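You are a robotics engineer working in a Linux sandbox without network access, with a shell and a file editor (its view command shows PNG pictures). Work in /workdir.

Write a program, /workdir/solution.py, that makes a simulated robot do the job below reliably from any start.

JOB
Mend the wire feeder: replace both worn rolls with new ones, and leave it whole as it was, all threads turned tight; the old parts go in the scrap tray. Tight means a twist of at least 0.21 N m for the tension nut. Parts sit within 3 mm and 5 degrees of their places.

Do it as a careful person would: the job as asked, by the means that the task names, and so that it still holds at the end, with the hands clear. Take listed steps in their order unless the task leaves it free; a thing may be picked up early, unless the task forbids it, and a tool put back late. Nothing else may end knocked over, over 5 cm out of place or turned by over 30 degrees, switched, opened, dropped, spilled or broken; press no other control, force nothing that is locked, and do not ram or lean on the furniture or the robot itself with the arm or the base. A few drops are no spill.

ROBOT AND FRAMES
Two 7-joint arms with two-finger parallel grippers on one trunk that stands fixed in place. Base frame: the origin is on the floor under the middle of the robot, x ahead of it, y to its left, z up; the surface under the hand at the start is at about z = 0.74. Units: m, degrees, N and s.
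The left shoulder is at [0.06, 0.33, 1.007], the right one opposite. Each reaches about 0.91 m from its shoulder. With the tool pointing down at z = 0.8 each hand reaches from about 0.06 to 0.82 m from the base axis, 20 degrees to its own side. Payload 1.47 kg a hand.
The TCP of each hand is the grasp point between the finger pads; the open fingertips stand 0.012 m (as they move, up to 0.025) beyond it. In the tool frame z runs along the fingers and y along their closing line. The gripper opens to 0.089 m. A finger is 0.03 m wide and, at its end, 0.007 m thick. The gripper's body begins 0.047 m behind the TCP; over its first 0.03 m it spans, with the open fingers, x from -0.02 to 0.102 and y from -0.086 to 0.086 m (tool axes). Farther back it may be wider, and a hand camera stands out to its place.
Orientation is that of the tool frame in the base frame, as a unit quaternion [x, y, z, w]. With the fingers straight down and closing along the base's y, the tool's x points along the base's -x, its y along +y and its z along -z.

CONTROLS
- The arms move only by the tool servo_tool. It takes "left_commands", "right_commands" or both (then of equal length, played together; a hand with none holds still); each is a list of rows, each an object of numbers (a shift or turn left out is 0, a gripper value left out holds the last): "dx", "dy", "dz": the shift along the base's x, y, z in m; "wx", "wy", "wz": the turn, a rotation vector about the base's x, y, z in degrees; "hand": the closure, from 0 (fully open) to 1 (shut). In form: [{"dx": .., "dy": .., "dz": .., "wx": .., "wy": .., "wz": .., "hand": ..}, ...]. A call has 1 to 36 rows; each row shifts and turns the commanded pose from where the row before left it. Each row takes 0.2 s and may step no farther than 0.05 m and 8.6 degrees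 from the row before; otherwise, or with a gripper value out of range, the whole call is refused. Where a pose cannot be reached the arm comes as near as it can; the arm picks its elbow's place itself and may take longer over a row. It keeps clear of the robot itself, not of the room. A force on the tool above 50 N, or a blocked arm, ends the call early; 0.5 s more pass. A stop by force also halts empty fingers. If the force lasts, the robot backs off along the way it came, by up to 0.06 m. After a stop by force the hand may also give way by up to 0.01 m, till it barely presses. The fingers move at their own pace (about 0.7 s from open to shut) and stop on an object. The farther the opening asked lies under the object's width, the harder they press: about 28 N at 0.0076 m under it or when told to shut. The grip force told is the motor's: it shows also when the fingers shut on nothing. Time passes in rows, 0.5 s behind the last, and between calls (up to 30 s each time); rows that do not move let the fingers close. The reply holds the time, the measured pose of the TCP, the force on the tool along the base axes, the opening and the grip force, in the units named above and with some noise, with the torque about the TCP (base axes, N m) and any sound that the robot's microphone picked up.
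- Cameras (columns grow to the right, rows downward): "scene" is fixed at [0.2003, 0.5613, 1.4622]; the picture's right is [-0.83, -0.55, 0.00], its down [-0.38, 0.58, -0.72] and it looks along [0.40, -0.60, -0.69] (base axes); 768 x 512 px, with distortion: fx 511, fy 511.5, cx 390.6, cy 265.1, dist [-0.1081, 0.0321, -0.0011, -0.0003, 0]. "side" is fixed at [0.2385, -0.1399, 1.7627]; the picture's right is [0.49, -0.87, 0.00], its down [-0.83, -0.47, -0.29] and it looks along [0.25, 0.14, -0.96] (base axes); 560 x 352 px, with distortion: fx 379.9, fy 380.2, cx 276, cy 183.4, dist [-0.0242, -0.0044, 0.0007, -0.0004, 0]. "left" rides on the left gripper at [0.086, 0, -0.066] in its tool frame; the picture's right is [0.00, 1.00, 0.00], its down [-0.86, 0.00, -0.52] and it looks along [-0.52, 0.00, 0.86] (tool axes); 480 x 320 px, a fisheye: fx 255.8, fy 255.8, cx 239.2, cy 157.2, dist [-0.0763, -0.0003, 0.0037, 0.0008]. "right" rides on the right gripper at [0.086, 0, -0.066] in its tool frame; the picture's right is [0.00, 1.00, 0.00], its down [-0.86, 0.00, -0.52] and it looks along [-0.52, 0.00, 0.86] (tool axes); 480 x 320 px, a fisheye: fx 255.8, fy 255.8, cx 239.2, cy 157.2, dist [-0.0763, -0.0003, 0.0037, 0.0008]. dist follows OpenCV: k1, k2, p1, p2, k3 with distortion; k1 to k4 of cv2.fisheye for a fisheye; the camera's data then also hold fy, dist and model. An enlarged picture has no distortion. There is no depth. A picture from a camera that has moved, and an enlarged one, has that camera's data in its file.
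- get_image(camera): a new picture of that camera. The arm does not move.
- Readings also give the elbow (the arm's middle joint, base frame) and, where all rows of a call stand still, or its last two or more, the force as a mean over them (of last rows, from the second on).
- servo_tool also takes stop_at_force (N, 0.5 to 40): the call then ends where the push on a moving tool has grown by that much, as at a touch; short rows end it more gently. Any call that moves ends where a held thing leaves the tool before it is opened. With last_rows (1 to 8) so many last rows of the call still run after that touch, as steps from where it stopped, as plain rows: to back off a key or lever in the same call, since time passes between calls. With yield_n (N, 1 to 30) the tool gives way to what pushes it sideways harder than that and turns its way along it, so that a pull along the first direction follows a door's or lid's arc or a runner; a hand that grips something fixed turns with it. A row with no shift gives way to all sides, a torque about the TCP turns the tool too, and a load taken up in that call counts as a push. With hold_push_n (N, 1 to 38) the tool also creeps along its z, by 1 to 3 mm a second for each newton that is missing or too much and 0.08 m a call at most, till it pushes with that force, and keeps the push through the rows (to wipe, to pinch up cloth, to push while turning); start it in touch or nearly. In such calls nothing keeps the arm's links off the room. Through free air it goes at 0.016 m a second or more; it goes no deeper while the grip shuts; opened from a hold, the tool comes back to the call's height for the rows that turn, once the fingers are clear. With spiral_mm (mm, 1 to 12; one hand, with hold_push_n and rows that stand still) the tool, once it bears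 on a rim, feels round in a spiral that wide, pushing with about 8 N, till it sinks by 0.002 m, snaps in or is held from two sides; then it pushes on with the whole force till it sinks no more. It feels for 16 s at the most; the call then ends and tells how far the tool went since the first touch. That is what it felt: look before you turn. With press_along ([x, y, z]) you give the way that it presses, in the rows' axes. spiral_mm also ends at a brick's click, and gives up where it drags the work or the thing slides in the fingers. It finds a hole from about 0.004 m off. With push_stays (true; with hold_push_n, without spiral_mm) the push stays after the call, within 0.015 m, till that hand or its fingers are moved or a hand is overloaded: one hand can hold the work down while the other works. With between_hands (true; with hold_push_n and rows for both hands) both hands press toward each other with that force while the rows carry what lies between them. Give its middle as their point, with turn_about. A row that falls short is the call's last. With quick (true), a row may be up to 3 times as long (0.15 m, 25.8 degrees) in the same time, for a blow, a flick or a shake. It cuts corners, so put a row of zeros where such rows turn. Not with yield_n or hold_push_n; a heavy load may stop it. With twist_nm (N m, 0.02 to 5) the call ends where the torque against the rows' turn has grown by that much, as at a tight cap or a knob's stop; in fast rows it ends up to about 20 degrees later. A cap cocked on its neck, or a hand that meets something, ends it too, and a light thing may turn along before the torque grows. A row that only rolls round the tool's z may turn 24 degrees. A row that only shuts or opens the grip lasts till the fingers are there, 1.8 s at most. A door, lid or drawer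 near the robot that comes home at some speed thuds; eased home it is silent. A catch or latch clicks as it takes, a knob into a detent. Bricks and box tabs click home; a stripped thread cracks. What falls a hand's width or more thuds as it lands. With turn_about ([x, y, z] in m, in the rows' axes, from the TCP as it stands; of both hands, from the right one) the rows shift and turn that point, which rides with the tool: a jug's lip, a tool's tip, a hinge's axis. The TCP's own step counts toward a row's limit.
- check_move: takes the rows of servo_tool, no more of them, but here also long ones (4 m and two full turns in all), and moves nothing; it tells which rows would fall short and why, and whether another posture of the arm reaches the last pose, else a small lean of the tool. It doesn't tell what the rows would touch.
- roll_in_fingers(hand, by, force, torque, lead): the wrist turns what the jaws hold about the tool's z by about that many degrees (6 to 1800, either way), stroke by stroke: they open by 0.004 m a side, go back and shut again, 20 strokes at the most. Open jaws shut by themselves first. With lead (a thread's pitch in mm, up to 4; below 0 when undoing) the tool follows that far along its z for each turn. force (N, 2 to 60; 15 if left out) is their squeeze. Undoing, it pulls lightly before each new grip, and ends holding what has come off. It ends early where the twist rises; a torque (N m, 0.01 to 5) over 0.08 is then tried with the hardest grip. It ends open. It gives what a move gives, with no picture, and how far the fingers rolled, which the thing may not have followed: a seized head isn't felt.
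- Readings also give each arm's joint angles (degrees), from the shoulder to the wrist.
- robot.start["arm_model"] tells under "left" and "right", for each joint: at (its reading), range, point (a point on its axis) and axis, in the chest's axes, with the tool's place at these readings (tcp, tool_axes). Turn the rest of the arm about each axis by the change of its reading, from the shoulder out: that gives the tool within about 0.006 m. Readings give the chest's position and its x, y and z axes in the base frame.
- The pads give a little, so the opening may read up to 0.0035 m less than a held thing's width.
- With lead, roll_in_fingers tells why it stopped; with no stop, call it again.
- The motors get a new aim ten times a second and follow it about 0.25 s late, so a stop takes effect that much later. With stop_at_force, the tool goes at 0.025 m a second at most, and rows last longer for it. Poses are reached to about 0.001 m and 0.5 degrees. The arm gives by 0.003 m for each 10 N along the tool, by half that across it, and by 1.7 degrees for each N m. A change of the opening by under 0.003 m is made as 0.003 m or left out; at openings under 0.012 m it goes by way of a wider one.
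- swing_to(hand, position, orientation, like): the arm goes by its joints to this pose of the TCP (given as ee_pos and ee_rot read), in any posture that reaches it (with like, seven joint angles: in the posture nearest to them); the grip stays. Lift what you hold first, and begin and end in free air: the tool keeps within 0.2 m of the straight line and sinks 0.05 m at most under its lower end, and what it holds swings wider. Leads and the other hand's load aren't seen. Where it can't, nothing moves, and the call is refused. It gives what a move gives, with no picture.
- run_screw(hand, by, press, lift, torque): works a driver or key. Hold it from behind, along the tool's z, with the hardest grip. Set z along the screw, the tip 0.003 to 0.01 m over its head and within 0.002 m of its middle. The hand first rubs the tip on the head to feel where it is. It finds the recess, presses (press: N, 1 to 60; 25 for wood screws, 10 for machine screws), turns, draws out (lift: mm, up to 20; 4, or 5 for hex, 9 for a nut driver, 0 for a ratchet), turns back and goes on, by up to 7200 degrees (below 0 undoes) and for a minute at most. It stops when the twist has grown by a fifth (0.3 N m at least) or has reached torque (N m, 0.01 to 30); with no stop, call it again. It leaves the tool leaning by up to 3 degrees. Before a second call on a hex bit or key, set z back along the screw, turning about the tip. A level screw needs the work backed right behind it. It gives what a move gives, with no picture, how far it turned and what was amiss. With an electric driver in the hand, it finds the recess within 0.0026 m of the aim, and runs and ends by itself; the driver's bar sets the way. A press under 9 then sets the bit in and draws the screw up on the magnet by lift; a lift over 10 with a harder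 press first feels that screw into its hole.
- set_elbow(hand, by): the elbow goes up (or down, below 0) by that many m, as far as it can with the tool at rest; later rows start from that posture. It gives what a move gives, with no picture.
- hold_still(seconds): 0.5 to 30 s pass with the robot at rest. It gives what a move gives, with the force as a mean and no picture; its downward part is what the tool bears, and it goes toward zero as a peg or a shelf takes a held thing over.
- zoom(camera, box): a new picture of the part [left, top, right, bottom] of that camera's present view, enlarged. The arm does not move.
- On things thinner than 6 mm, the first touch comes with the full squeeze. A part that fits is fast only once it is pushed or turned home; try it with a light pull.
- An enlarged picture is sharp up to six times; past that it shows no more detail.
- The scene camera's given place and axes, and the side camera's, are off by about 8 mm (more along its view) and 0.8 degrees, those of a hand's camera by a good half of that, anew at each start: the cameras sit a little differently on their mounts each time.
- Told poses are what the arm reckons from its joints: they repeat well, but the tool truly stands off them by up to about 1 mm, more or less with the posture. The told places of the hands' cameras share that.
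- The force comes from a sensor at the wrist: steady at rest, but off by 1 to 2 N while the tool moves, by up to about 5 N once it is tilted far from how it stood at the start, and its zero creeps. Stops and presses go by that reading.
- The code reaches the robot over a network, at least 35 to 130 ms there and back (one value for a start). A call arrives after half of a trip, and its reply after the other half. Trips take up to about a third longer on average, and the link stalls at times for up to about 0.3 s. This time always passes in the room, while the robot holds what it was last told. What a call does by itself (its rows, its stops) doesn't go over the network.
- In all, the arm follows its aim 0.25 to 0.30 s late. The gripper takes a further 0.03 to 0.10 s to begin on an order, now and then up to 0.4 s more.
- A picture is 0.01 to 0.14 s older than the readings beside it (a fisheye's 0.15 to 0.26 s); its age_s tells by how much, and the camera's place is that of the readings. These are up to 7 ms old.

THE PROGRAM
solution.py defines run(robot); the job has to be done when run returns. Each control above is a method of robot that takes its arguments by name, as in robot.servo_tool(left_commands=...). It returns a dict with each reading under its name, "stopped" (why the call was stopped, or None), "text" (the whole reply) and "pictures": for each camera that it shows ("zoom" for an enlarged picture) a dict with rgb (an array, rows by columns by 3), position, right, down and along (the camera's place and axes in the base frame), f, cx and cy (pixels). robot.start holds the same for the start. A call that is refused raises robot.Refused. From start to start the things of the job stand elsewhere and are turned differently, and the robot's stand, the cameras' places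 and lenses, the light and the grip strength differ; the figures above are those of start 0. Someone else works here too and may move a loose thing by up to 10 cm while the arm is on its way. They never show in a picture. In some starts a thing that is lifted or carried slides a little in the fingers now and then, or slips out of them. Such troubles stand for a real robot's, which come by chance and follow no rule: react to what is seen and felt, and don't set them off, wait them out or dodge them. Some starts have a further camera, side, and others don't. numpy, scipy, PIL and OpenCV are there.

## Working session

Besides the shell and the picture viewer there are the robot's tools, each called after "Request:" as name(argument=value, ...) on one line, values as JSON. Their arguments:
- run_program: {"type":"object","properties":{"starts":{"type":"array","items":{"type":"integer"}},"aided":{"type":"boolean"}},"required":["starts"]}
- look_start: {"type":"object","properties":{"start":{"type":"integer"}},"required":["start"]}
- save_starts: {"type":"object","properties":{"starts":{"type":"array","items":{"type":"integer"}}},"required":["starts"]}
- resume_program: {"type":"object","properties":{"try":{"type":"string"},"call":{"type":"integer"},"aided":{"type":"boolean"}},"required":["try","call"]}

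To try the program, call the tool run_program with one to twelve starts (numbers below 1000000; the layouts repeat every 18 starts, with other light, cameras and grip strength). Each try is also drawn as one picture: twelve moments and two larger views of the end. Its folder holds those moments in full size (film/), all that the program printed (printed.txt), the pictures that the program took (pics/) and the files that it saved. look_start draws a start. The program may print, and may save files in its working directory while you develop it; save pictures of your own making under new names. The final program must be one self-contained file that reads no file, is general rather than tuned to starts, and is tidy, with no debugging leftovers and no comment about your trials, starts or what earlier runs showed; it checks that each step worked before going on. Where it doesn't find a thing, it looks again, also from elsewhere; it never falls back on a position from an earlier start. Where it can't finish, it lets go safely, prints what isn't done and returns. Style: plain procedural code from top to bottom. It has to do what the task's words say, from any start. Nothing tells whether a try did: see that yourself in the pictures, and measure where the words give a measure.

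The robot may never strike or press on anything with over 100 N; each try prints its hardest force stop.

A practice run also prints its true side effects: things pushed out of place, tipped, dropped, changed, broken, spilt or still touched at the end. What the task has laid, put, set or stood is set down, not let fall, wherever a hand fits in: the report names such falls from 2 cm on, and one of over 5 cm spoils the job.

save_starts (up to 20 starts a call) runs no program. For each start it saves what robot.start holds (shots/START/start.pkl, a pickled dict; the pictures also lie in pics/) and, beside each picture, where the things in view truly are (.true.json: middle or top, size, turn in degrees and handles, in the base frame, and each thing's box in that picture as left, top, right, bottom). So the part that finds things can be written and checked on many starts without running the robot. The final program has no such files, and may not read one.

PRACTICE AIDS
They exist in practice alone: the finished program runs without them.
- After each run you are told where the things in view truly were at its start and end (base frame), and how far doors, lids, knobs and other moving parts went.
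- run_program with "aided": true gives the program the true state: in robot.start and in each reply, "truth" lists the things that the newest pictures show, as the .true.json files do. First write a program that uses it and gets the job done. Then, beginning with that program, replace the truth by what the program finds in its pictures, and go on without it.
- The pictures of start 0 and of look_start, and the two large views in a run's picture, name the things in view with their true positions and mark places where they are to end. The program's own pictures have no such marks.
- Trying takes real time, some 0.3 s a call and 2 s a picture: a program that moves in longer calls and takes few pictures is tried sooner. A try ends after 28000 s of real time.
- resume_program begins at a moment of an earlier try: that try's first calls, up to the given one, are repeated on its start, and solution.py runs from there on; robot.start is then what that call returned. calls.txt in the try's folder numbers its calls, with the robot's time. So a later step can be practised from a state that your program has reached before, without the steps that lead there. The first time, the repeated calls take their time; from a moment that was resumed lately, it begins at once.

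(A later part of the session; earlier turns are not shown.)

Request:
run_program(starts=[8,9,10,11,12,13,14,15,16,17,20,22], aided=true)

```text
start 8: the program ran to its end; ended at 997 s after 754 calls; force stops 0; side effects: none; picture: runs/019_start8/film.png
truly, at the start (base frame, m): new roll middle [0.584, 0.122, 0.747], turned -117.0 degrees; new roll middle [0.554, 0.205, 0.747], turned -29.0 degrees; pressure bridge middle [0.531, -0.1, 0.821], turned -90.0 degrees; roll cap middle [0.515, -0.06, 0.817], turned -90.0 degrees; roll cap middle [0.515, -0.14, 0.817], turned -90.0 degrees; tension nut middle [0.507, -0.008, 0.844], turned -90.0 degrees; tension nut middle [0.507, -0.192, 0.844], turned -90.0 degrees; worn roll middle [0.515, -0.06, 0.801], turned -90.0 degrees; worn roll middle [0.515, -0.14, 0.801], turned -90.0 degrees; scrap top [0.568, -0.323, 0.744], turned -79.0 degrees; leaflet middle [0.808, -0.09, 0.873], turned -100.0 degrees
truly, at the end (base frame, m): new roll middle [0.515, -0.14, 0.801], turned -89.0 degrees; new roll middle [0.515, -0.06, 0.801], turned 150.0 degrees; pressure bridge middle [0.531, -0.1, 0.821], turned -90.0 degrees; roll cap middle [0.515, -0.06, 0.817], turned -3.0 degrees; roll cap middle [0.515, -0.14, 0.817], turned -90.0 degrees; tension nut middle [0.507, -0.008, 0.844], turned -117.0 degrees; tension nut middle [0.507, -0.192, 0.844], turned -120.0 degrees; worn roll middle [0.562, -0.294, 0.751], turned -79.0 degrees; worn roll middle [0.574, -0.353, 0.751], turned -79.0 degrees; scrap top [0.568, -0.323, 0.744], turned -79.0 degrees; scrap tray middle [0.568, -0.323, 0.757], turned -79.0 degrees
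name': 'new roll', 'centre': [0.515, -0.14, 0.801], 'size': [0.039, 0.04, 0.014], 'yaw': -89.0, 'tilt': 0, 'foot_top_z': [0.794, 0.808]}
597 MOVED (look) roll cap [ 0.412 -0.01 ] {'name': 'roll cap', 'centre': [0.454, 0.047, 0.748], 'size': [0.026, 0.026, 0.017], 'yaw': -93.0, 'tilt': 0, 'foot_top_z': [0.74, 0.757]}
601 MOVED (hover) roll cap [ 0.411 -0.01 ] {'name': 'roll cap', 'centre': [0.454, 0.047, 0.748], 'size': [0.026, 0.026, 0.017], 'yaw': -93.0, 'tilt': 0, 'foot_top_z': [0.74, 0.757]}
620    held gripped roll cap [ 0.4  0.5 20.8] tilt 0 yaw -3.0 gap 0.0179 at [0.454, 0.047, 0.749]
622    held lifted roll cap [ 1.1 -0.2 20.9] tilt 0 yaw -3.0 gap 0.0179 at [0.454, 0.048, 0.769]
629    held over roll cap [ 1.   0.2 21.1] tilt 0 yaw -3.0 gap 0.0179 at [0.514, -0.06, 0.842]
633 insert roll cap 0.0005
637 snap ['heard: snap'] [-0.7 -2.1  9.5] 0.8084
641 {'name': 'roll cap', 'centre': [0.515, -0.06, 0.817], 'size': [0.026, 0.026, 0.017], 'yaw': -3.0, 'tilt': 0, 'foot_top_z': [0.808, 0.825]}
654    held gripped roll cap [-0.   0.3 21.2] tilt 0 yaw -90.0 gap 0.0179 at [0.412, -0.19, 0.749]
657    held lifted roll cap [ 0.8  0.3 21.5] tilt 0 yaw -90.0 gap 0.0179 at [0.411, -0.19, 0.768]
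662    held over roll cap [ 0.5 -0.2 21.7] tilt 0 yaw -90.0 gap 0.0179 at [0.514, -0.14, 0.842]
670 insert roll cap 0.0004
675 snap ['heard: snap'] [-2.8 -2.  10.3] 0.8083
679 {'name': 'roll cap', 'centre': [0.515, -0.14, 0.817], 'size': [0.026, 0.026, 0.017], 'yaw': -90.0, 'tilt': 0, 'foot_top_z': [0.808, 0.825]}
706    held over pressure bridge [ 9.2 -0.1 42.7] tilt 0 yaw -90.0 gap 0.0439 at [0.531, -0.1, 0.899]
710 bridge in 0.8451
714 bridge down 0.7859 [ 0.1 -0.7  0.8]
736    held gripped tension nut [ 0.  -0.1 18.9] tilt 1 yaw -73.0 gap 0.0272 at [0.491, 0.081, 0.749]
739    held lifted tension nut [ 0.3  0.  19.2] tilt 1 yaw -73.0 gap 0.0272 at [0.491, 0.081, 0.769]
745    held over tension nut [ 0.7 -0.1 18.7] tilt 1 yaw -73.0 gap 0.0272 at [0.506, -0.008, 0.878]
749 insert tension nut -0.0002
849 tight 12 [0.2, 0.12, 0.16, 0.22, 0.28, 0.28, 0.27, 0.39, 0.32] 28.3
869    held gripped tension nut [-0.1  0.1 19.1] tilt 1 yaw -75.0 gap 0.0268 at [0.422, -0.28, 0.749]
872    held lifted tension nut [-0.1 -0.2 18.8] tilt 0 yaw -75.0 gap 0.0268 at [0.422, -0.28, 0.769]
883    held over tension nut [ 0.   0.6 19.1] tilt 0 yaw -75.0 gap 0.0268 at [0.507, -0.192, 0.878]
891 insert tension nut -0.0003
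989 tight 12 [0.16, 0.16, 0.21, 0.16, 0.34, 0.3, 0.31, 0.33] 28.4
997 DONE

start 9: the program ran to its end; ended at 403 s after 256 calls; force stops 0; side effects: none; picture: runs/019_start9/film.png
truly, at the start (base frame, m): new roll middle [0.516, 0.338, 0.747], turned -178.0 degrees; new roll middle [0.652, 0.286, 0.747], turned 25.0 degrees; pressure bridge middle [0.581, 0.05, 0.821], turned -90.0 degrees; roll cap middle [0.565, 0.09, 0.817], turned -90.0 degrees; roll cap middle [0.565, 0.01, 0.817], turned -90.0 degrees; tension nut middle [0.557, 0.142, 0.844], turned -90.0 degrees; tension nut middle [0.557, -0.042, 0.844], turned -90.0 degrees; worn roll middle [0.565, 0.09, 0.801], turned -90.0 degrees; worn roll middle [0.565, 0.01, 0.801], turned -90.0 degrees; scrap top [0.659, -0.199, 0.744], turned -101.0 degrees; scrap tray middle [0.659, -0.199, 0.757], turned -101.0 degrees
truly, at the end (base frame, m): new roll middle [0.516, 0.338, 0.747], turned -178.0 degrees; new roll middle [0.652, 0.286, 0.747], turned 25.0 degrees; pressure bridge middle [0.581, 0.05, 0.821], turned -90.0 degrees; roll cap middle [0.565, 0.09, 0.817], turned -90.0 degrees; roll cap middle [0.565, 0.01, 0.817], turned -90.0 degrees; tension nut middle [0.561, 0.23, 0.749], turned -14.0 degrees; tension nut middle [0.511, -0.13, 0.749], turned 15.0 degrees; worn roll middle [0.565, 0.09, 0.801], turned -90.0 degrees; worn roll middle [0.565, 0.01, 0.801], turned -90.0 degrees; scrap top [0.659, -0.199, 0.744], turned -101.0 degrees; leaflet middle [0.861, 0.149, 0.873], turned -94.0 degrees; scrap tray middle [0.659, -0.199, 0.757], turned -101.0 degrees
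110 leaflet [(array([0.28 , 0.099, 0.052]), -94.0)]
110 bridge spot left [0.361 0.05 ]
223 nut off True
224    held off tension nut [-0.5 -0.2 20.1] tilt 0 yaw 76.0 gap 0.0272 at [0.556, 0.142, 0.871]
231    held carried tension nut [ 0.  -0.1 20.2] tilt 0 yaw 76.0 gap 0.0272 at [0.561, 0.23, 0.779]
234 put tension nut [0.5614 0.2301 0.7693] True
352 nut off True
354    held off tension nut [-0.1  0.1 16.7] tilt 1 yaw -75.0 gap 0.0269 at [0.557, -0.042, 0.875]
365    held carried tension nut [ 0.8 -0.4 15.8] tilt 1 yaw -74.0 gap 0.0269 at [0.511, -0.131, 0.783]
368 put tension nut [ 0.5108 -0.1302  0.7654] True
396 bridge off False
399    held off pressure bridge [20.1  0.3 93. ] tilt 0 yaw -90.0 gap 0.0 at [0.581, 0.05, 0.821]
403 LOST pressure bridge [('pressure bridge', [0.581, 0.05, 0.821], 0)]
403 FAILED lost

start 10: the program ran to its end; ended at 1008 s after 754 calls; force stops 0; side effects: none; picture: runs/019_start10/film.png
truly, at the start (base frame, m): new roll middle [0.673, 0.035, 0.747], turned 159.0 degrees; new roll middle [0.576, 0.318, 0.747], turned -159.0 degrees; pressure bridge middle [0.581, 0.1, 0.821], turned -90.0 degrees; roll cap middle [0.565, 0.14, 0.817], turned -90.0 degrees; roll cap middle [0.565, 0.06, 0.817], turned -90.0 degrees; tension nut middle [0.557, 0.192, 0.844], turned -90.0 degrees; tension nut middle [0.557, 0.008, 0.844], turned -90.0 degrees; worn roll middle [0.565, 0.14, 0.801], turned -90.0 degrees; worn roll middle [0.565, 0.06, 0.801], turned -90.0 degrees; scrap top [0.552, -0.16, 0.744], turned -57.0 degrees; scrap tray middle [0.552, -0.16, 0.757], turned -57.0 degrees
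truly, at the end (base frame, m): new roll middle [0.565, 0.06, 0.801], turned 90.0 degrees; new roll middle [0.565, 0.14, 0.801], turned 30.0 degrees; pressure bridge middle [0.581, 0.1, 0.821], turned -90.0 degrees; roll cap middle [0.565, 0.14, 0.817], turned -90.0 degrees; roll cap middle [0.565, 0.06, 0.817], turned -90.0 degrees; tension nut middle [0.557, 0.192, 0.844], turned -108.0 degrees; tension nut middle [0.557, 0.008, 0.844], turned -106.0 degrees; worn roll middle [0.536, -0.135, 0.751], turned -57.0 degrees; worn roll middle [0.569, -0.185, 0.751], turned -57.0 degrees; scrap top [0.552, -0.16, 0.744], turned -57.0 degrees; scrap tray middle [0.552, -0.16, 0.757], turned -57.0 degrees
, 0.04, 0.014], 'yaw': 30.0, 'tilt': 0, 'foot_top_z': [0.794, 0.808]}
590    held gripped new roll [-0.2 -0.1 20.7] tilt 0 yaw 0.0 gap 0.0399 at [0.673, 0.035, 0.747]
592    held lifted new roll [ 0.  -0.9 20.5] tilt 0 yaw 0.0 gap 0.0399 at [0.673, 0.036, 0.767]
601    held over new roll [ 0.3  0.2 20.3] tilt 0 yaw 0.0 gap 0.0399 at [0.565, 0.06, 0.831]
610 insert new roll -0.0
613 {'name': 'new roll', 'centre': [0.565, 0.06, 0.801], 'size': [0.039, 0.04, 0.014], 'yaw': 90.0, 'tilt': 0, 'foot_top_z': [0.794, 0.808]}
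628    held gripped roll cap [-0.   0.7 20.8] tilt 0 yaw -90.8 gap 0.018 at [0.462, 0.191, 0.749]
630    held lifted roll cap [-0.1  0.4 21.6] tilt 0 yaw -90.8 gap 0.018 at [0.462, 0.19, 0.768]
636    held over roll cap [ 0.2 -0.  21.9] tilt 0 yaw -90.0 gap 0.018 at [0.565, 0.14, 0.841]
639 insert roll cap 0.0007
645 snap ['heard: snap'] [-4.6  1.1 10.9] 0.8085
649 {'name': 'roll cap', 'centre': [0.565, 0.14, 0.817], 'size': [0.026, 0.026, 0.017], 'yaw': -90.0, 'tilt': 0, 'foot_top_z': [0.808, 0.825]}
667    held gripped roll cap [ 0.   0.1 21.1] tilt 0 yaw -90.0 gap 0.018 at [0.461, 0.01, 0.749]
669    held lifted roll cap [-0.5  0.  21.7] tilt 0 yaw -90.0 gap 0.018 at [0.461, 0.01, 0.768]
675    held over roll cap [-0.5  0.5 21.1] tilt 0 yaw -90.0 gap 0.018 at [0.566, 0.06, 0.842]
678 insert roll cap 0.0005
684 snap ['heard: snap'] [-6.3  2.3 10.9] 0.8082
688 {'name': 'roll cap', 'centre': [0.565, 0.06, 0.817], 'size': [0.026, 0.026, 0.017], 'yaw': -90.0, 'tilt': 0, 'foot_top_z': [0.808, 0.825]}
714    held over pressure bridge [ 8.8 -0.1 42.7] tilt 0 yaw -90.0 gap 0.0441 at [0.581, 0.1, 0.899]
723 bridge in 0.8456
727 bridge down 0.786 [-2.1  0.4  2. ]
754    held gripped tension nut [-0.4 -0.9 18.4] tilt 1 yaw 75.0 gap 0.0267 at [0.48, 0.281, 0.749]
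757    held lifted tension nut [-0.4 -0.6 18.1] tilt 1 yaw 75.0 gap 0.0267 at [0.48, 0.281, 0.77]
764    held over tension nut [-1.2 -0.4 18.1] tilt 1 yaw 75.0 gap 0.0267 at [0.556, 0.192, 0.878]
768 insert tension nut 0.0001
865 tight 12 [0.16, 0.15, 0.21, 0.26, 0.24, 0.24, 0.19, 0.32, 0.34] 23.0
882    held gripped tension nut [ 0.1  0.1 18.8] tilt 0 yaw 75.0 gap 0.0267 at [0.411, -0.08, 0.749]
885    held lifted tension nut [-0.2  0.3 19. ] tilt 0 yaw 75.0 gap 0.0267 at [0.411, -0.08, 0.769]
892    held over tension nut [ 0.4 -0.9 18.5] tilt 0 yaw 75.0 gap 0.0267 at [0.557, 0.009, 0.878]
896 insert tension nut 0.0001
999 tight 12 [0.18, 0.17, 0.23, 0.19, 0.19, 0.3, 0.31, 0.31] 23.0
1008 DONE

start 11: the program ran to its end; ended at 834 s after 626 calls; force stops 0; side effects: wf nut0 is still touched; picture: runs/019_start11/film.png
truly, at the start (base frame, m): new roll middle [0.658, 0.341, 0.747], turned 51.0 degrees; new roll middle [0.433, 0.252, 0.747], turned 137.0 degrees; pressure bridge middle [0.531, 0.05, 0.821], turned -90.0 degrees; roll cap middle [0.515, 0.09, 0.817], turned -90.0 degrees; roll cap middle [0.515, 0.01, 0.817], turned -90.0 degrees; tension nut middle [0.507, 0.142, 0.844], turned -90.0 degrees; tension nut middle [0.507, -0.042, 0.844], turned -90.0 degrees; worn roll middle [0.515, 0.09, 0.801], turned -90.0 degrees; worn roll middle [0.515, 0.01, 0.801], turned -90.0 degrees; scrap top [0.515, -0.233, 0.744], turned -112.0 degrees; scrap tray middle [0.515, -0.233, 0.757], turned -112.0 degrees
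truly, at the end (base frame, m): new roll middle [0.515, 0.09, 0.801], turned -151.0 degrees; new roll middle [0.516, 0.01, 0.801], turned -30.0 degrees; pressure bridge middle [0.531, 0.051, 0.859], turned -90.0 degrees; roll cap middle [0.515, 0.09, 0.817], turned -90.0 degrees; tension nut middle [0.508, 0.138, 0.877], turned -86.0 degrees; tension nut middle [0.371, -0.13, 0.749], turned 15.0 degrees; worn roll middle [0.526, -0.205, 0.751], turned -112.0 degrees; worn roll middle [0.504, -0.261, 0.751], turned -112.0 degrees; scrap top [0.515, -0.233, 0.744], turned -112.0 degrees; leaflet middle [0.75, 0.056, 0.873], turned -93.0 degrees; scrap tray middle [0.515, -0.233, 0.757], turned -112.0 degrees
0.808]}
672    held gripped roll cap [ 0.9 -0.1 21. ] tilt 0 yaw -90.0 gap 0.018 at [0.411, 0.14, 0.749]
674    held lifted roll cap [ 0.6 -0.4 21.9] tilt 0 yaw -90.0 gap 0.018 at [0.411, 0.14, 0.768]
680    held over roll cap [ 0.6 -0.4 21.1] tilt 0 yaw -90.0 gap 0.018 at [0.514, 0.09, 0.842]
686 insert roll cap 0.0003
691 snap ['heard: snap'] [-3.2  2.1 10.3] 0.8082
695 {'name': 'roll cap', 'centre': [0.515, 0.09, 0.817], 'size': [0.026, 0.026, 0.017], 'yaw': -90.0, 'tilt': 0, 'foot_top_z': [0.808, 0.825]}
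713    held gripped roll cap [ 0.6  0.1 21.1] tilt 0 yaw -90.0 gap 0.018 at [0.411, -0.04, 0.749]
715    held lifted roll cap [ 0.1  0.2 22. ] tilt 0 yaw -90.0 gap 0.018 at [0.411, -0.04, 0.768]
721    held over roll cap [-0.2  0.  20.5] tilt 0 yaw -78.0 gap 0.0177 at [0.515, 0.01, 0.843]
729 insert roll cap -0.0001
735 snap ['heard: snap'] [-4.   3.2 11.6] 0.8078
739 {'name': 'roll cap', 'centre': [0.515, 0.01, 0.817], 'size': [0.026, 0.026, 0.017], 'yaw': -78.0, 'tilt': 0, 'foot_top_z': [0.808, 0.825]}
765    held over pressure bridge [ 9.6 -0.4 43.5] tilt 0 yaw -90.0 gap 0.0441 at [0.531, 0.05, 0.899]
774 bridge in 0.8448
776 bridge down 0.8277 [-0.5  0.  -3.4]
777 bridge down 0.8259 [-0.4  1.1 -1.4]
778 bridge down 0.8255 [ 1.   1.8 -2.7]
780 bridge down 0.8258 [ 0.9  2.1 -0.6]
800    held gripped tension nut [-0.1  0.3 19.3] tilt 1 yaw 75.0 gap 0.0267 at [0.531, 0.23, 0.749]
802    held lifted tension nut [-0.   0.1 19.1] tilt 1 yaw 75.0 gap 0.0267 at [0.531, 0.23, 0.769]
809    held over tension nut [ 0.5  0.2 19.4] tilt 1 yaw 75.0 gap 0.0267 at [0.507, 0.142, 0.878]
SHORT left [0.507  0.142  0.8838] [0.5091 0.1411 0.8966] 200.0 [16.3, 7.6, 6.6, 120.1, -0.9, 51.7, 43.4]
SHORT left [0.50574 0.14254 0.8838 ] [0.509  0.1411 0.8965] 200.0 [16.4, 7.4, 6.6, 120.5, -1.1, 51.3, 43.6]
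SHORT left [0.50454 0.14308 0.8838 ] [0.5088 0.1412 0.8964] 200.0 [16.4, 7.3, 6.6, 120.7, -1.1, 51.0, 43.6]
SHORT left [0.50346 0.14356 0.8838 ] [0.5086 0.1412 0.8963] 200.0 [16.4, 7.1, 6.6, 121.0, -1.1, 50.7, 43.6]
SHORT left [0.5025  0.14404 0.8838 ] [0.5085 0.1414 0.8962] 200.0 [16.3, 6.9, 6.6, 121.3, -1.0, 50.4, 43.6]
SHORT left [0.5016 0.1444 0.8838] [0.5073 0.142  0.8962] 200.0 [16.3, 6.7, 6.6, 121.6, -1.0, 50.2, 43.6]
816 insert tension nut 0.0254
833 spiral 0.0252 [ 0.0009 -0.0042] ['the left tool went since the first touch: [-0.0002, -0.0036, 0.0]']
834    held spiral tension nut [-0.1 -0.6 19. ] tilt 2 yaw 74.0 gap 0.0267 at [0.508, 0.138, 0.877]
834 FAILED insert

start 12: the program ran to its end; ended at 703 s after 488 calls; force stops 0; side effects: none; picture: runs/019_start12/film.png
truly, at the start (base frame, m): new roll middle [0.674, 0.251, 0.747], turned -110.0 degrees; new roll middle [0.703, 0.334, 0.747], turned -4.0 degrees; pressure bridge middle [0.681, 0.0, 0.821], turned -90.0 degrees; roll cap middle [0.665, 0.04, 0.817], turned -90.0 degrees; roll cap middle [0.665, -0.04, 0.817], turned -90.0 degrees; tension nut middle [0.657, 0.092, 0.844], turned -90.0 degrees; tension nut middle [0.657, -0.092, 0.844], turned -90.0 degrees; worn roll middle [0.665, 0.04, 0.801], turned -90.0 degrees; worn roll middle [0.665, -0.04, 0.801], turned -90.0 degrees; scrap top [0.592, -0.217, 0.744], turned -60.0 degrees; scrap tray middle [0.592, -0.217, 0.757], turned -60.0 degrees
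truly, at the end (base frame, m): new roll middle [0.563, 0.001, 0.747], turned -21.0 degrees; new roll middle [0.666, 0.04, 0.801], turned 150.0 degrees; pressure bridge middle [0.461, 0.01, 0.775], turned -90.0 degrees; roll cap middle [0.562, 0.09, 0.748], turned -90.0 degrees; roll cap middle [0.471, 0.18, 0.748], turned -180.0 degrees; tension nut middle [0.581, 0.181, 0.749], turned -15.0 degrees; tension nut middle [0.451, -0.17, 0.749], turned 18.0 degrees; worn roll middle [0.577, -0.192, 0.751], turned 116.0 degrees; worn roll middle [0.607, -0.243, 0.751], turned -54.0 degrees; scrap top [0.592, -0.217, 0.744], turned -60.0 degrees; scrap tray middle [0.592, -0.217, 0.757], turned -60.0 degrees; leaflet middle [0.951, 0.08, 0.873], turned -109.0 degrees
]
516    held off worn roll [ 0.3  0.  20. ] tilt 0 yaw -180.0 gap 0.04 at [0.665, 0.04, 0.831]
524    held carried worn roll [ 0.   0.  21.3] tilt 0 yaw 176.0 gap 0.04 at [0.561, 0.0, 0.776]
527 put worn roll [ 5.614e-01 -1.000e-04  7.684e-01] True
556    held gripped worn roll [-0.2 -0.4 20.8] tilt 0 yaw 176.0 gap 0.04 at [0.561, 0.0, 0.747]
558    held lifted worn roll [-0.3 -0.1 20.2] tilt 0 yaw 176.0 gap 0.04 at [0.561, 0.0, 0.767]
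568    held carried worn roll [-0.7 -0.7 20.7] tilt 0 yaw 176.0 gap 0.04 at [0.577, -0.192, 0.781]
571 put worn roll [ 0.5771 -0.1912  0.7717] True
586    held gripped worn roll [-0.1  0.3 20.4] tilt 0 yaw 0.0 gap 0.04 at [0.665, -0.04, 0.801]
591    held off worn roll [ 0.4 -0.4 20.7] tilt 0 yaw 0.0 gap 0.04 at [0.665, -0.04, 0.83]
601    held carried worn roll [ 0.  -0.3 22.1] tilt 1 yaw 6.0 gap 0.0396 at [0.607, -0.243, 0.78]
604 put worn roll [ 0.6078 -0.2427  0.7723] True
631    held gripped new roll [-0.2  0.2 20.5] tilt 0 yaw 60.0 gap 0.04 at [0.703, 0.334, 0.747]
634    held lifted new roll [ 0.4  0.4 20.2] tilt 0 yaw 60.0 gap 0.04 at [0.703, 0.334, 0.767]
645    held over new roll [-0.1 -0.  20.6] tilt 1 yaw 60.0 gap 0.04 at [0.665, 0.04, 0.83]
653 insert new roll 0.0003
656 {'name': 'new roll', 'centre': [0.666, 0.04, 0.801], 'size': [0.039, 0.04, 0.014], 'yaw': 150.0, 'tilt': 0, 'foot_top_z': [0.794, 0.808]}
680    held gripped new roll [-0.8  0.3 20.5] tilt 0 yaw -20.0 gap 0.04 at [0.674, 0.25, 0.747]
682    held lifted new roll [-0.5  0.3 20.3] tilt 0 yaw -20.0 gap 0.04 at [0.674, 0.25, 0.767]
STOP 694 stopped in row 3 (left hand): the held thing left the tool; the commanded pose is now the measured one [] [ 5.612e-01 -1.000e-04  7.974e-01] 0.0148
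     [('new roll', [0.563, 0.001, 0.747], 0, -21.0), ('new roll', [0.666, 0.04, 0.801], 0, 150.0), ('pressure bridge', [0.461, 0.01, 0.775], 0, -90.0), ('roll cap', [0.562, 0.09, 0.748], 0, -90.0), ('roll cap', [0.471, 0.18, 0.748], 0, -180.0), ('tension nut', [0.581, 0.181, 0.749], 0, -15.0), ('tension nut', [0.451, -0.17, 0.749], 0, 18.0), ('worn roll', [0.577, -0.192, 0.751], 0, 116.0), ('worn roll', [0.607, -0.243, 0.751], 0, -54.0), ('scrap', None, None, -60.0), ('scrap tray', [0.592, -0.217, 0.757], 0, -60.0), ('leaflet', [0.951, 0.08, 0.873], 0, -109.0)]
697    held carried new roll [-1.8  1.1 50.4] tilt 0 yaw -21.0 gap 0.0 at [0.563, 0.001, 0.747]
703 LOST new roll [('new roll', [0.563, 0.001, 0.747], 0), ('new roll', [0.666, 0.04, 0.801], 0)]
703 FAILED lost

start 13: the program ran to its end; ended at 1106 s after 757 calls; force stops 0; side effects: none; picture: runs/019_start13/film.png
truly, at the start (base frame, m): new roll middle [0.512, 0.291, 0.747], turned -28.0 degrees; new roll middle [0.484, 0.174, 0.747], turned -179.0 degrees; pressure bridge middle [0.531, 0.0, 0.821], turned -90.0 degrees; roll cap middle [0.515, 0.04, 0.817], turned -90.0 degrees; roll cap middle [0.515, -0.04, 0.817], turned -90.0 degrees; tension nut middle [0.507, 0.092, 0.844], turned -90.0 degrees; tension nut middle [0.507, -0.092, 0.844], turned -90.0 degrees; worn roll middle [0.515, 0.04, 0.801], turned -90.0 degrees; worn roll middle [0.515, -0.04, 0.801], turned -90.0 degrees; scrap top [0.502, -0.281, 0.744], turned -94.0 degrees; scrap tray middle [0.502, -0.281, 0.757], turned -94.0 degrees
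truly, at the end (base frame, m): new roll middle [0.515, 0.04, 0.801], turned 150.0 degrees; new roll middle [0.515, -0.04, 0.801], turned -150.0 degrees; pressure bridge middle [0.531, 0.0, 0.821], turned -90.0 degrees; roll cap middle [0.515, 0.04, 0.817], turned -90.0 degrees; roll cap middle [0.515, -0.04, 0.817], turned -90.0 degrees; tension nut middle [0.507, 0.092, 0.844], turned -109.0 degrees; tension nut middle [0.507, -0.092, 0.844], turned -117.0 degrees; worn roll middle [0.504, -0.251, 0.751], turned -94.0 degrees; worn roll middle [0.5, -0.311, 0.751], turned -94.0 degrees; scrap top [0.502, -0.281, 0.744], turned -94.0 degrees; scrap tray middle [0.502, -0.281, 0.757], turned -94.0 degrees
766]
649    held over new roll [ 0.2 -0.3 21.2] tilt 0 yaw -60.0 gap 0.0399 at [0.515, -0.04, 0.83]
658 insert new roll 0.0002
661 {'name': 'new roll', 'centre': [0.515, -0.04, 0.801], 'size': [0.039, 0.04, 0.014], 'yaw': -150.0, 'tilt': 0, 'foot_top_z': [0.794, 0.808]}
684    held gripped roll cap [-0.1 -0.  20.8] tilt 0 yaw -90.0 gap 0.0178 at [0.411, -0.091, 0.749]
687    held lifted roll cap [-0.5 -0.4 20.9] tilt 0 yaw -90.0 gap 0.0178 at [0.411, -0.091, 0.769]
693    held over roll cap [-0.3 -0.1 21.4] tilt 0 yaw -90.0 gap 0.0178 at [0.515, 0.04, 0.842]
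697 insert roll cap 0.0008
703 snap ['heard: snap'] [-3.6  2.8 11.2] 0.8087
707 {'name': 'roll cap', 'centre': [0.515, 0.04, 0.817], 'size': [0.026, 0.026, 0.017], 'yaw': -90.0, 'tilt': 0, 'foot_top_z': [0.808, 0.825]}
729    held gripped roll cap [-0.3  0.2 20.3] tilt 0 yaw -90.0 gap 0.0178 at [0.391, 0.17, 0.749]
732    held lifted roll cap [ 0.1  0.4 20.7] tilt 0 yaw -90.0 gap 0.0178 at [0.391, 0.17, 0.769]
740    held over roll cap [-0.9  0.3 20.3] tilt 0 yaw -90.0 gap 0.0178 at [0.516, -0.04, 0.842]
742 insert roll cap 0.0089
745 spiral 0.0005 [-0.0003  0.0001] ['the right tool went since the first touch: [-0.0001, -0.0001, -0.0076]']
746    held spiral roll cap [-0.3 -0.1 20.8] tilt 0 yaw -90.2 gap 0.0178 at [0.515, -0.04, 0.818]
752 snap ['heard: snap'] [-4.4 -2.9 11.3] 0.8083
756 {'name': 'roll cap', 'centre': [0.515, -0.04, 0.817], 'size': [0.026, 0.026, 0.017], 'yaw': -90.0, 'tilt': 0, 'foot_top_z': [0.808, 0.825]}
792    held over pressure bridge [ 8.4 -0.4 43.9] tilt 0 yaw -90.0 gap 0.0441 at [0.532, 0.0, 0.898]
801 bridge in 0.8452
803 bridge down 0.8261 [ 0.6 -0.4 -4.6]
806 bridge down 0.7858 [-0.6  0.2 -1.2]
833    held gripped tension nut [-0.1  0.2 18.6] tilt 1 yaw 74.0 gap 0.0273 at [0.581, 0.18, 0.749]
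835    held lifted tension nut [-0.   0.  18.8] tilt 1 yaw 74.0 gap 0.0273 at [0.581, 0.18, 0.769]
842    held over tension nut [-0.  -0.  18.6] tilt 1 yaw 74.0 gap 0.0273 at [0.507, 0.092, 0.878]
846 insert tension nut -0.0001
946 tight 12 [0.17, 0.22, 0.28, 0.26, 0.34, 0.37] 27.7
973    held gripped tension nut [-0.1  0.  18.5] tilt 0 yaw -72.0 gap 0.0273 at [0.362, -0.18, 0.749]
976    held lifted tension nut [-0.8 -0.4 18.4] tilt 0 yaw -72.0 gap 0.0273 at [0.362, -0.179, 0.77]
988    held over tension nut [-0.1  0.4 18.1] tilt 1 yaw -72.0 gap 0.0273 at [0.507, -0.092, 0.878]
992 insert tension nut -0.0001
1097 tight 12 [0.11, 0.15, 0.21, 0.15, 0.23, 0.28, 0.31, 0.4] 28.2
1106 DONE

start 14: the program ran to its end; ended at 1097 s after 782 calls; force stops 0; side effects: none; picture: runs/019_start14/film.png
truly, at the start (base frame, m): new roll middle [0.747, 0.199, 0.747], turned 15.0 degrees; new roll middle [0.496, 0.247, 0.747], turned -57.0 degrees; pressure bridge middle [0.631, 0.05, 0.821], turned -90.0 degrees; roll cap middle [0.615, 0.09, 0.817], turned -90.0 degrees; roll cap middle [0.615, 0.01, 0.817], turned -90.0 degrees; tension nut middle [0.607, 0.142, 0.844], turned -90.0 degrees; tension nut middle [0.607, -0.042, 0.844], turned -90.0 degrees; worn roll middle [0.615, 0.09, 0.801], turned -90.0 degrees; worn roll middle [0.615, 0.01, 0.801], turned -90.0 degrees; scrap top [0.566, -0.172, 0.744], turned -115.0 degrees; scrap tray middle [0.566, -0.172, 0.757], turned -115.0 degrees
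truly, at the end (base frame, m): new roll middle [0.615, 0.01, 0.801], turned -150.0 degrees; new roll middle [0.615, 0.09, 0.801], turned 150.0 degrees; pressure bridge middle [0.631, 0.05, 0.821], turned -90.0 degrees; roll cap middle [0.615, 0.09, 0.817], turned -90.0 degrees; roll cap middle [0.615, 0.01, 0.817], turned -90.0 degrees; tension nut middle [0.607, 0.142, 0.844], turned -105.0 degrees; tension nut middle [0.607, -0.042, 0.844], turned -113.0 degrees; worn roll middle [0.579, -0.144, 0.751], turned -115.0 degrees; worn roll middle [0.553, -0.199, 0.751], turned -115.0 degrees; scrap top [0.566, -0.172, 0.744], turned -115.0 degrees; scrap tray middle [0.566, -0.172, 0.757], turned -115.0 degrees
he left tool went since the first touch: [-0.0014, -0.0016, -0.0135]']
659    held spiral new roll [-1.5 -0.7 20.1] tilt 0 yaw 120.0 gap 0.0402 at [0.615, 0.01, 0.801]
662 {'name': 'new roll', 'centre': [0.615, 0.01, 0.801], 'size': [0.039, 0.04, 0.014], 'yaw': -150.0, 'tilt': 0, 'foot_top_z': [0.794, 0.808]}
676    held gripped roll cap [ 0.1  1.  20.5] tilt 0 yaw -90.0 gap 0.0179 at [0.511, 0.142, 0.749]
679    held lifted roll cap [ 0.9  0.7 20.5] tilt 0 yaw -90.0 gap 0.0179 at [0.51, 0.142, 0.769]
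684    held over roll cap [ 0.9  0.9 20.4] tilt 0 yaw -90.0 gap 0.0179 at [0.614, 0.091, 0.842]
692 insert roll cap 0.0004
698 snap ['heard: snap'] [-3.8  1.8 10.3] 0.8082
702 {'name': 'roll cap', 'centre': [0.615, 0.09, 0.817], 'size': [0.026, 0.026, 0.017], 'yaw': -90.0, 'tilt': 0, 'foot_top_z': [0.808, 0.825]}
725    held gripped roll cap [ 0.1  0.2 20.2] tilt 0 yaw -90.0 gap 0.0179 at [0.692, 0.292, 0.749]
728    held lifted roll cap [ 0.1  0.5 20.2] tilt 0 yaw -90.0 gap 0.0179 at [0.693, 0.292, 0.769]
741    held over roll cap [-1.3  0.8 20.9] tilt 0 yaw -90.0 gap 0.0179 at [0.616, 0.011, 0.841]
743 insert roll cap 0.01
748 spiral 0.0006 [-0.0015 -0.0008] ['the left tool went since the first touch: [-0.0023, -0.0005, -0.0093]']
749    held spiral roll cap [-1.2  1.  20.8] tilt 1 yaw -89.9 gap 0.0179 at [0.615, 0.01, 0.818]
754 snap ['heard: snap'] [-5.7  3.3 10.3] 0.8083
758 {'name': 'roll cap', 'centre': [0.615, 0.01, 0.817], 'size': [0.026, 0.026, 0.017], 'yaw': -90.0, 'tilt': 0, 'foot_top_z': [0.808, 0.825]}
785    held over pressure bridge [ 9.3  0.7 42.6] tilt 0 yaw -90.0 gap 0.0441 at [0.631, 0.051, 0.899]
793 bridge in 0.8452
797 bridge down 0.7857 [-2.5  1.1  1.8]
824    held gripped tension nut [ 1.1  1.  19. ] tilt 1 yaw 76.0 gap 0.0273 at [0.613, 0.233, 0.749]
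826    held lifted tension nut [ 1.   0.5 19. ] tilt 1 yaw 76.0 gap 0.0273 at [0.612, 0.233, 0.769]
833    held over tension nut [ 0.8 -1.  18.5] tilt 1 yaw 76.0 gap 0.0273 at [0.608, 0.143, 0.878]
841 insert tension nut -0.0002
942 tight 12 [0.17, 0.22, 0.22, 0.25, 0.27, 0.3, 0.32, 0.37] 27.8
969    held gripped tension nut [-0.3  0.2 19.2] tilt 1 yaw -71.0 gap 0.0273 at [0.421, -0.131, 0.749]
971    held lifted tension nut [-0.   0.  19.2] tilt 1 yaw -71.0 gap 0.0273 at [0.421, -0.131, 0.769]
984    held over tension nut [-0.2  0.4 19. ] tilt 1 yaw -72.0 gap 0.0273 at [0.607, -0.042, 0.877]
992 insert tension nut -0.0005
1088 tight 12 [0.14, 0.21, 0.3, 0.21, 0.35, 0.38] 28.7
1097 DONE

start 15: the program ran to its end; ended at 1011 s after 732 calls; force stops 0; side effects: none; picture: runs/019_start15/film.png
truly, at the start (base frame, m): new roll middle [0.632, 0.06, 0.747], turned 94.0 degrees; new roll middle [0.376, -0.186, 0.747], turned 126.0 degrees; pressure bridge middle [0.531, -0.1, 0.821], turned -90.0 degrees; roll cap middle [0.515, -0.06, 0.817], turned -90.0 degrees; roll cap middle [0.515, -0.14, 0.817], turned -90.0 degrees; tension nut middle [0.507, -0.008, 0.844], turned -90.0 degrees; tension nut middle [0.507, -0.192, 0.844], turned -90.0 degrees; worn roll middle [0.515, -0.06, 0.801], turned -90.0 degrees; worn roll middle [0.515, -0.14, 0.801], turned -90.0 degrees; scrap top [0.62, -0.399, 0.744], turned -70.0 degrees; scrap tray middle [0.62, -0.399, 0.757], turned -70.0 degrees
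truly, at the end (base frame, m): new roll middle [0.515, -0.06, 0.801], turned 91.0 degrees; new roll middle [0.515, -0.14, 0.801], turned 30.0 degrees; pressure bridge middle [0.531, -0.1, 0.821], turned -90.0 degrees; roll cap middle [0.515, -0.06, 0.817], turned -90.0 degrees; roll cap middle [0.515, -0.14, 0.817], turned -90.0 degrees; tension nut middle [0.507, -0.008, 0.844], turned -118.0 degrees; tension nut middle [0.507, -0.192, 0.844], turned -117.0 degrees; worn roll middle [0.61, -0.371, 0.751], turned -70.0 degrees; worn roll middle [0.63, -0.427, 0.751], turned -70.0 degrees; scrap top [0.62, -0.399, 0.744], turned -70.0 degrees; scrap tray middle [0.62, -0.399, 0.757], turned -70.0 degrees
 91.0, 'tilt': 0, 'foot_top_z': [0.794, 0.808]}
583    held gripped new roll [-0.1  0.1 21. ] tilt 0 yaw 120.0 gap 0.04 at [0.376, -0.186, 0.747]
586    held lifted new roll [-0.8 -0.8 21.3] tilt 0 yaw 120.0 gap 0.04 at [0.377, -0.187, 0.766]
593    held over new roll [-1.7 -0.8 21.6] tilt 1 yaw 120.0 gap 0.04 at [0.514, -0.142, 0.83]
597 insert new roll -0.0
600 {'name': 'new roll', 'centre': [0.515, -0.14, 0.801], 'size': [0.039, 0.04, 0.014], 'yaw': 30.0, 'tilt': 0, 'foot_top_z': [0.794, 0.808]}
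615    held gripped roll cap [-0.2 -0.9 21.2] tilt 0 yaw -90.0 gap 0.0181 at [0.411, -0.001, 0.749]
618    held lifted roll cap [-0.4 -0.6 21.5] tilt 0 yaw -90.0 gap 0.0181 at [0.411, -0.001, 0.768]
624    held over roll cap [ 0.4 -0.8 21.4] tilt 0 yaw -90.0 gap 0.0181 at [0.515, -0.061, 0.842]
627 insert roll cap 0.0002
633 snap ['heard: snap'] [-5.3 -1.7 11.8] 0.808
637 {'name': 'roll cap', 'centre': [0.515, -0.06, 0.817], 'size': [0.026, 0.026, 0.017], 'yaw': -90.0, 'tilt': 0, 'foot_top_z': [0.808, 0.825]}
661    held gripped roll cap [ 0.5  0.7 20.7] tilt 0 yaw -90.0 gap 0.0181 at [0.39, -0.28, 0.749]
664    held lifted roll cap [ 0.1  0.2 21.6] tilt 0 yaw -90.0 gap 0.0181 at [0.391, -0.28, 0.768]
676    held over roll cap [ 0.2 -0.1 21.8] tilt 1 yaw -91.0 gap 0.0181 at [0.515, -0.14, 0.841]
684 insert roll cap 0.0008
690 snap ['heard: snap'] [-4.8 -0.4 12. ] 0.8083
694 {'name': 'roll cap', 'centre': [0.515, -0.14, 0.817], 'size': [0.026, 0.026, 0.017], 'yaw': -90.0, 'tilt': 0, 'foot_top_z': [0.808, 0.825]}
720    held over pressure bridge [ 8.2 -0.9 44. ] tilt 0 yaw -90.0 gap 0.044 at [0.532, -0.101, 0.898]
724 bridge in 0.8454
728 bridge down 0.7862 [-3.9 -1.3  2.3]
751    held gripped tension nut [-0.3 -0.2 19.3] tilt 0 yaw -72.0 gap 0.0272 at [0.511, 0.079, 0.749]
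753    held lifted tension nut [-0.7  0.1 19.1] tilt 0 yaw -72.0 gap 0.0272 at [0.511, 0.078, 0.769]
760    held over tension nut [ 0.7 -0.5 18.7] tilt 0 yaw -73.0 gap 0.0272 at [0.506, -0.008, 0.878]
766 insert tension nut 0.0
866 tight 12 [0.18, 0.16, 0.19, 0.2, 0.28, 0.3, 0.28, 0.33, 0.39] 27.3
887    held gripped tension nut [-0.1  0.1 18.9] tilt 1 yaw -70.0 gap 0.0276 at [0.47, -0.28, 0.749]
890    held lifted tension nut [-0.   0.9 19.1] tilt 1 yaw -70.0 gap 0.0276 at [0.469, -0.28, 0.769]
901    held over tension nut [ 0.  -0.7 18.6] tilt 1 yaw -71.0 gap 0.0272 at [0.506, -0.193, 0.878]
905 insert tension nut 0.0002
1004 tight 12 [0.24, 0.14, 0.17, 0.37, 0.25, 0.31, 0.34] 26.6
1011 DONE

start 16: the program ran to its end; ended at 1024 s after 759 calls; force stops 0; side effects: none; picture: runs/019_start16/film.png
truly, at the start (base frame, m): new roll middle [0.446, 0.006, 0.747], turned -51.0 degrees; new roll middle [0.528, 0.063, 0.747], turned -14.0 degrees; pressure bridge middle [0.631, -0.1, 0.821], turned -90.0 degrees; roll cap middle [0.615, -0.14, 0.817], turned -90.0 degrees; tension nut middle [0.607, -0.008, 0.844], turned -90.0 degrees; tension nut middle [0.607, -0.192, 0.844], turned -90.0 degrees; worn roll middle [0.615, -0.06, 0.801], turned -90.0 degrees; worn roll middle [0.615, -0.14, 0.801], turned -90.0 degrees; scrap top [0.671, -0.387, 0.744], turned -69.0 degrees
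truly, at the end (base frame, m): new roll middle [0.615, -0.14, 0.801], turned -150.0 degrees; new roll middle [0.615, -0.06, 0.801], turned -30.0 degrees; pressure bridge middle [0.632, -0.1, 0.821], turned -90.0 degrees; roll cap middle [0.615, -0.06, 0.817], turned -90.0 degrees; roll cap middle [0.615, -0.14, 0.817], turned -91.0 degrees; tension nut middle [0.607, -0.008, 0.844], turned -119.0 degrees; tension nut middle [0.607, -0.192, 0.844], turned -116.0 degrees; worn roll middle [0.66, -0.359, 0.751], turned -69.0 degrees; worn roll middle [0.682, -0.415, 0.751], turned -69.0 degrees; scrap top [0.671, -0.387, 0.744], turned -69.0 degrees; scrap tray middle [0.671, -0.387, 0.757], turned -69.0 degrees
held gripped new roll [-0.2  0.4 20.6] tilt 0 yaw -60.0 gap 0.04 at [0.446, 0.006, 0.747]
575    held lifted new roll [-1.1 -0.3 20.4] tilt 0 yaw -60.0 gap 0.04 at [0.447, 0.006, 0.767]
583    held over new roll [-0.6  0.  20.4] tilt 0 yaw -60.0 gap 0.04 at [0.615, -0.141, 0.83]
590 insert new roll -0.0001
593 {'name': 'new roll', 'centre': [0.615, -0.14, 0.801], 'size': [0.039, 0.04, 0.014], 'yaw': -150.0, 'tilt': 0, 'foot_top_z': [0.794, 0.808]}
613    held gripped roll cap [-0.3  0.2 20.6] tilt 0 yaw -90.2 gap 0.018 at [0.511, -0.19, 0.749]
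615    held lifted roll cap [-0.1  0.1 20.7] tilt 0 yaw -90.2 gap 0.018 at [0.511, -0.19, 0.769]
621    held over roll cap [-0.1  0.4 20.7] tilt 0 yaw -90.0 gap 0.018 at [0.615, -0.06, 0.842]
625 insert roll cap 0.0005
631 snap ['heard: snap'] [-6.6 -3.  11.4] 0.8083
635 {'name': 'roll cap', 'centre': [0.615, -0.06, 0.817], 'size': [0.026, 0.026, 0.017], 'yaw': -90.0, 'tilt': 0, 'foot_top_z': [0.808, 0.825]}
658    held gripped roll cap [-0.1  0.7 20. ] tilt 0 yaw -90.0 gap 0.018 at [0.52, -0.36, 0.749]
661    held lifted roll cap [ 0.1 -0.2 20.4] tilt 0 yaw -90.0 gap 0.018 at [0.521, -0.36, 0.769]
673    held over roll cap [ 0.1  0.2 20.2] tilt 0 yaw -91.0 gap 0.018 at [0.615, -0.14, 0.842]
678 insert roll cap 0.0009
684 snap ['heard: snap'] [-6.6 -2.4 10.1] 0.8087
688 {'name': 'roll cap', 'centre': [0.615, -0.14, 0.817], 'size': [0.026, 0.026, 0.017], 'yaw': -91.0, 'tilt': 0, 'foot_top_z': [0.808, 0.825]}
715    held over pressure bridge [ 8.6 -0.  43.1] tilt 0 yaw -90.0 gap 0.044 at [0.631, -0.1, 0.899]
719 bridge in 0.8455
721 bridge down 0.8263 [-0.9  0.1 -4.8]
724 bridge down 0.7861 [-1.9 -0.6 -1. ]
747    held gripped tension nut [ 0.3 -0.  18.8] tilt 0 yaw -71.0 gap 0.0272 at [0.502, 0.161, 0.749]
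749    held lifted tension nut [ 0.1  0.4 18.7] tilt 0 yaw -71.0 gap 0.0272 at [0.502, 0.161, 0.769]
756    held over tension nut [ 0.2 -0.  18.4] tilt 1 yaw -71.0 gap 0.0272 at [0.607, -0.008, 0.878]
764 insert tension nut -0.0003
864 tight 12 [0.2, 0.22, 0.21, 0.26, 0.3, 0.23, 0.29, 0.36, 0.35] 27.7
890    held gripped tension nut [-0.1 -0.  19.7] tilt 1 yaw -71.0 gap 0.0276 at [0.52, -0.28, 0.749]
893    held lifted tension nut [-0.2 -0.1 19.6] tilt 1 yaw -71.0 gap 0.0276 at [0.521, -0.28, 0.769]
905    held over tension nut [-0.4 -0.6 19.9] tilt 1 yaw -71.0 gap 0.0276 at [0.607, -0.193, 0.877]
913 insert tension nut -0.0002
1016 tight 12 [0.13, 0.14, 0.19, 0.15, 0.27, 0.26, 0.3, 0.25, 0.35, 0.41] 27.6
1024 DONE

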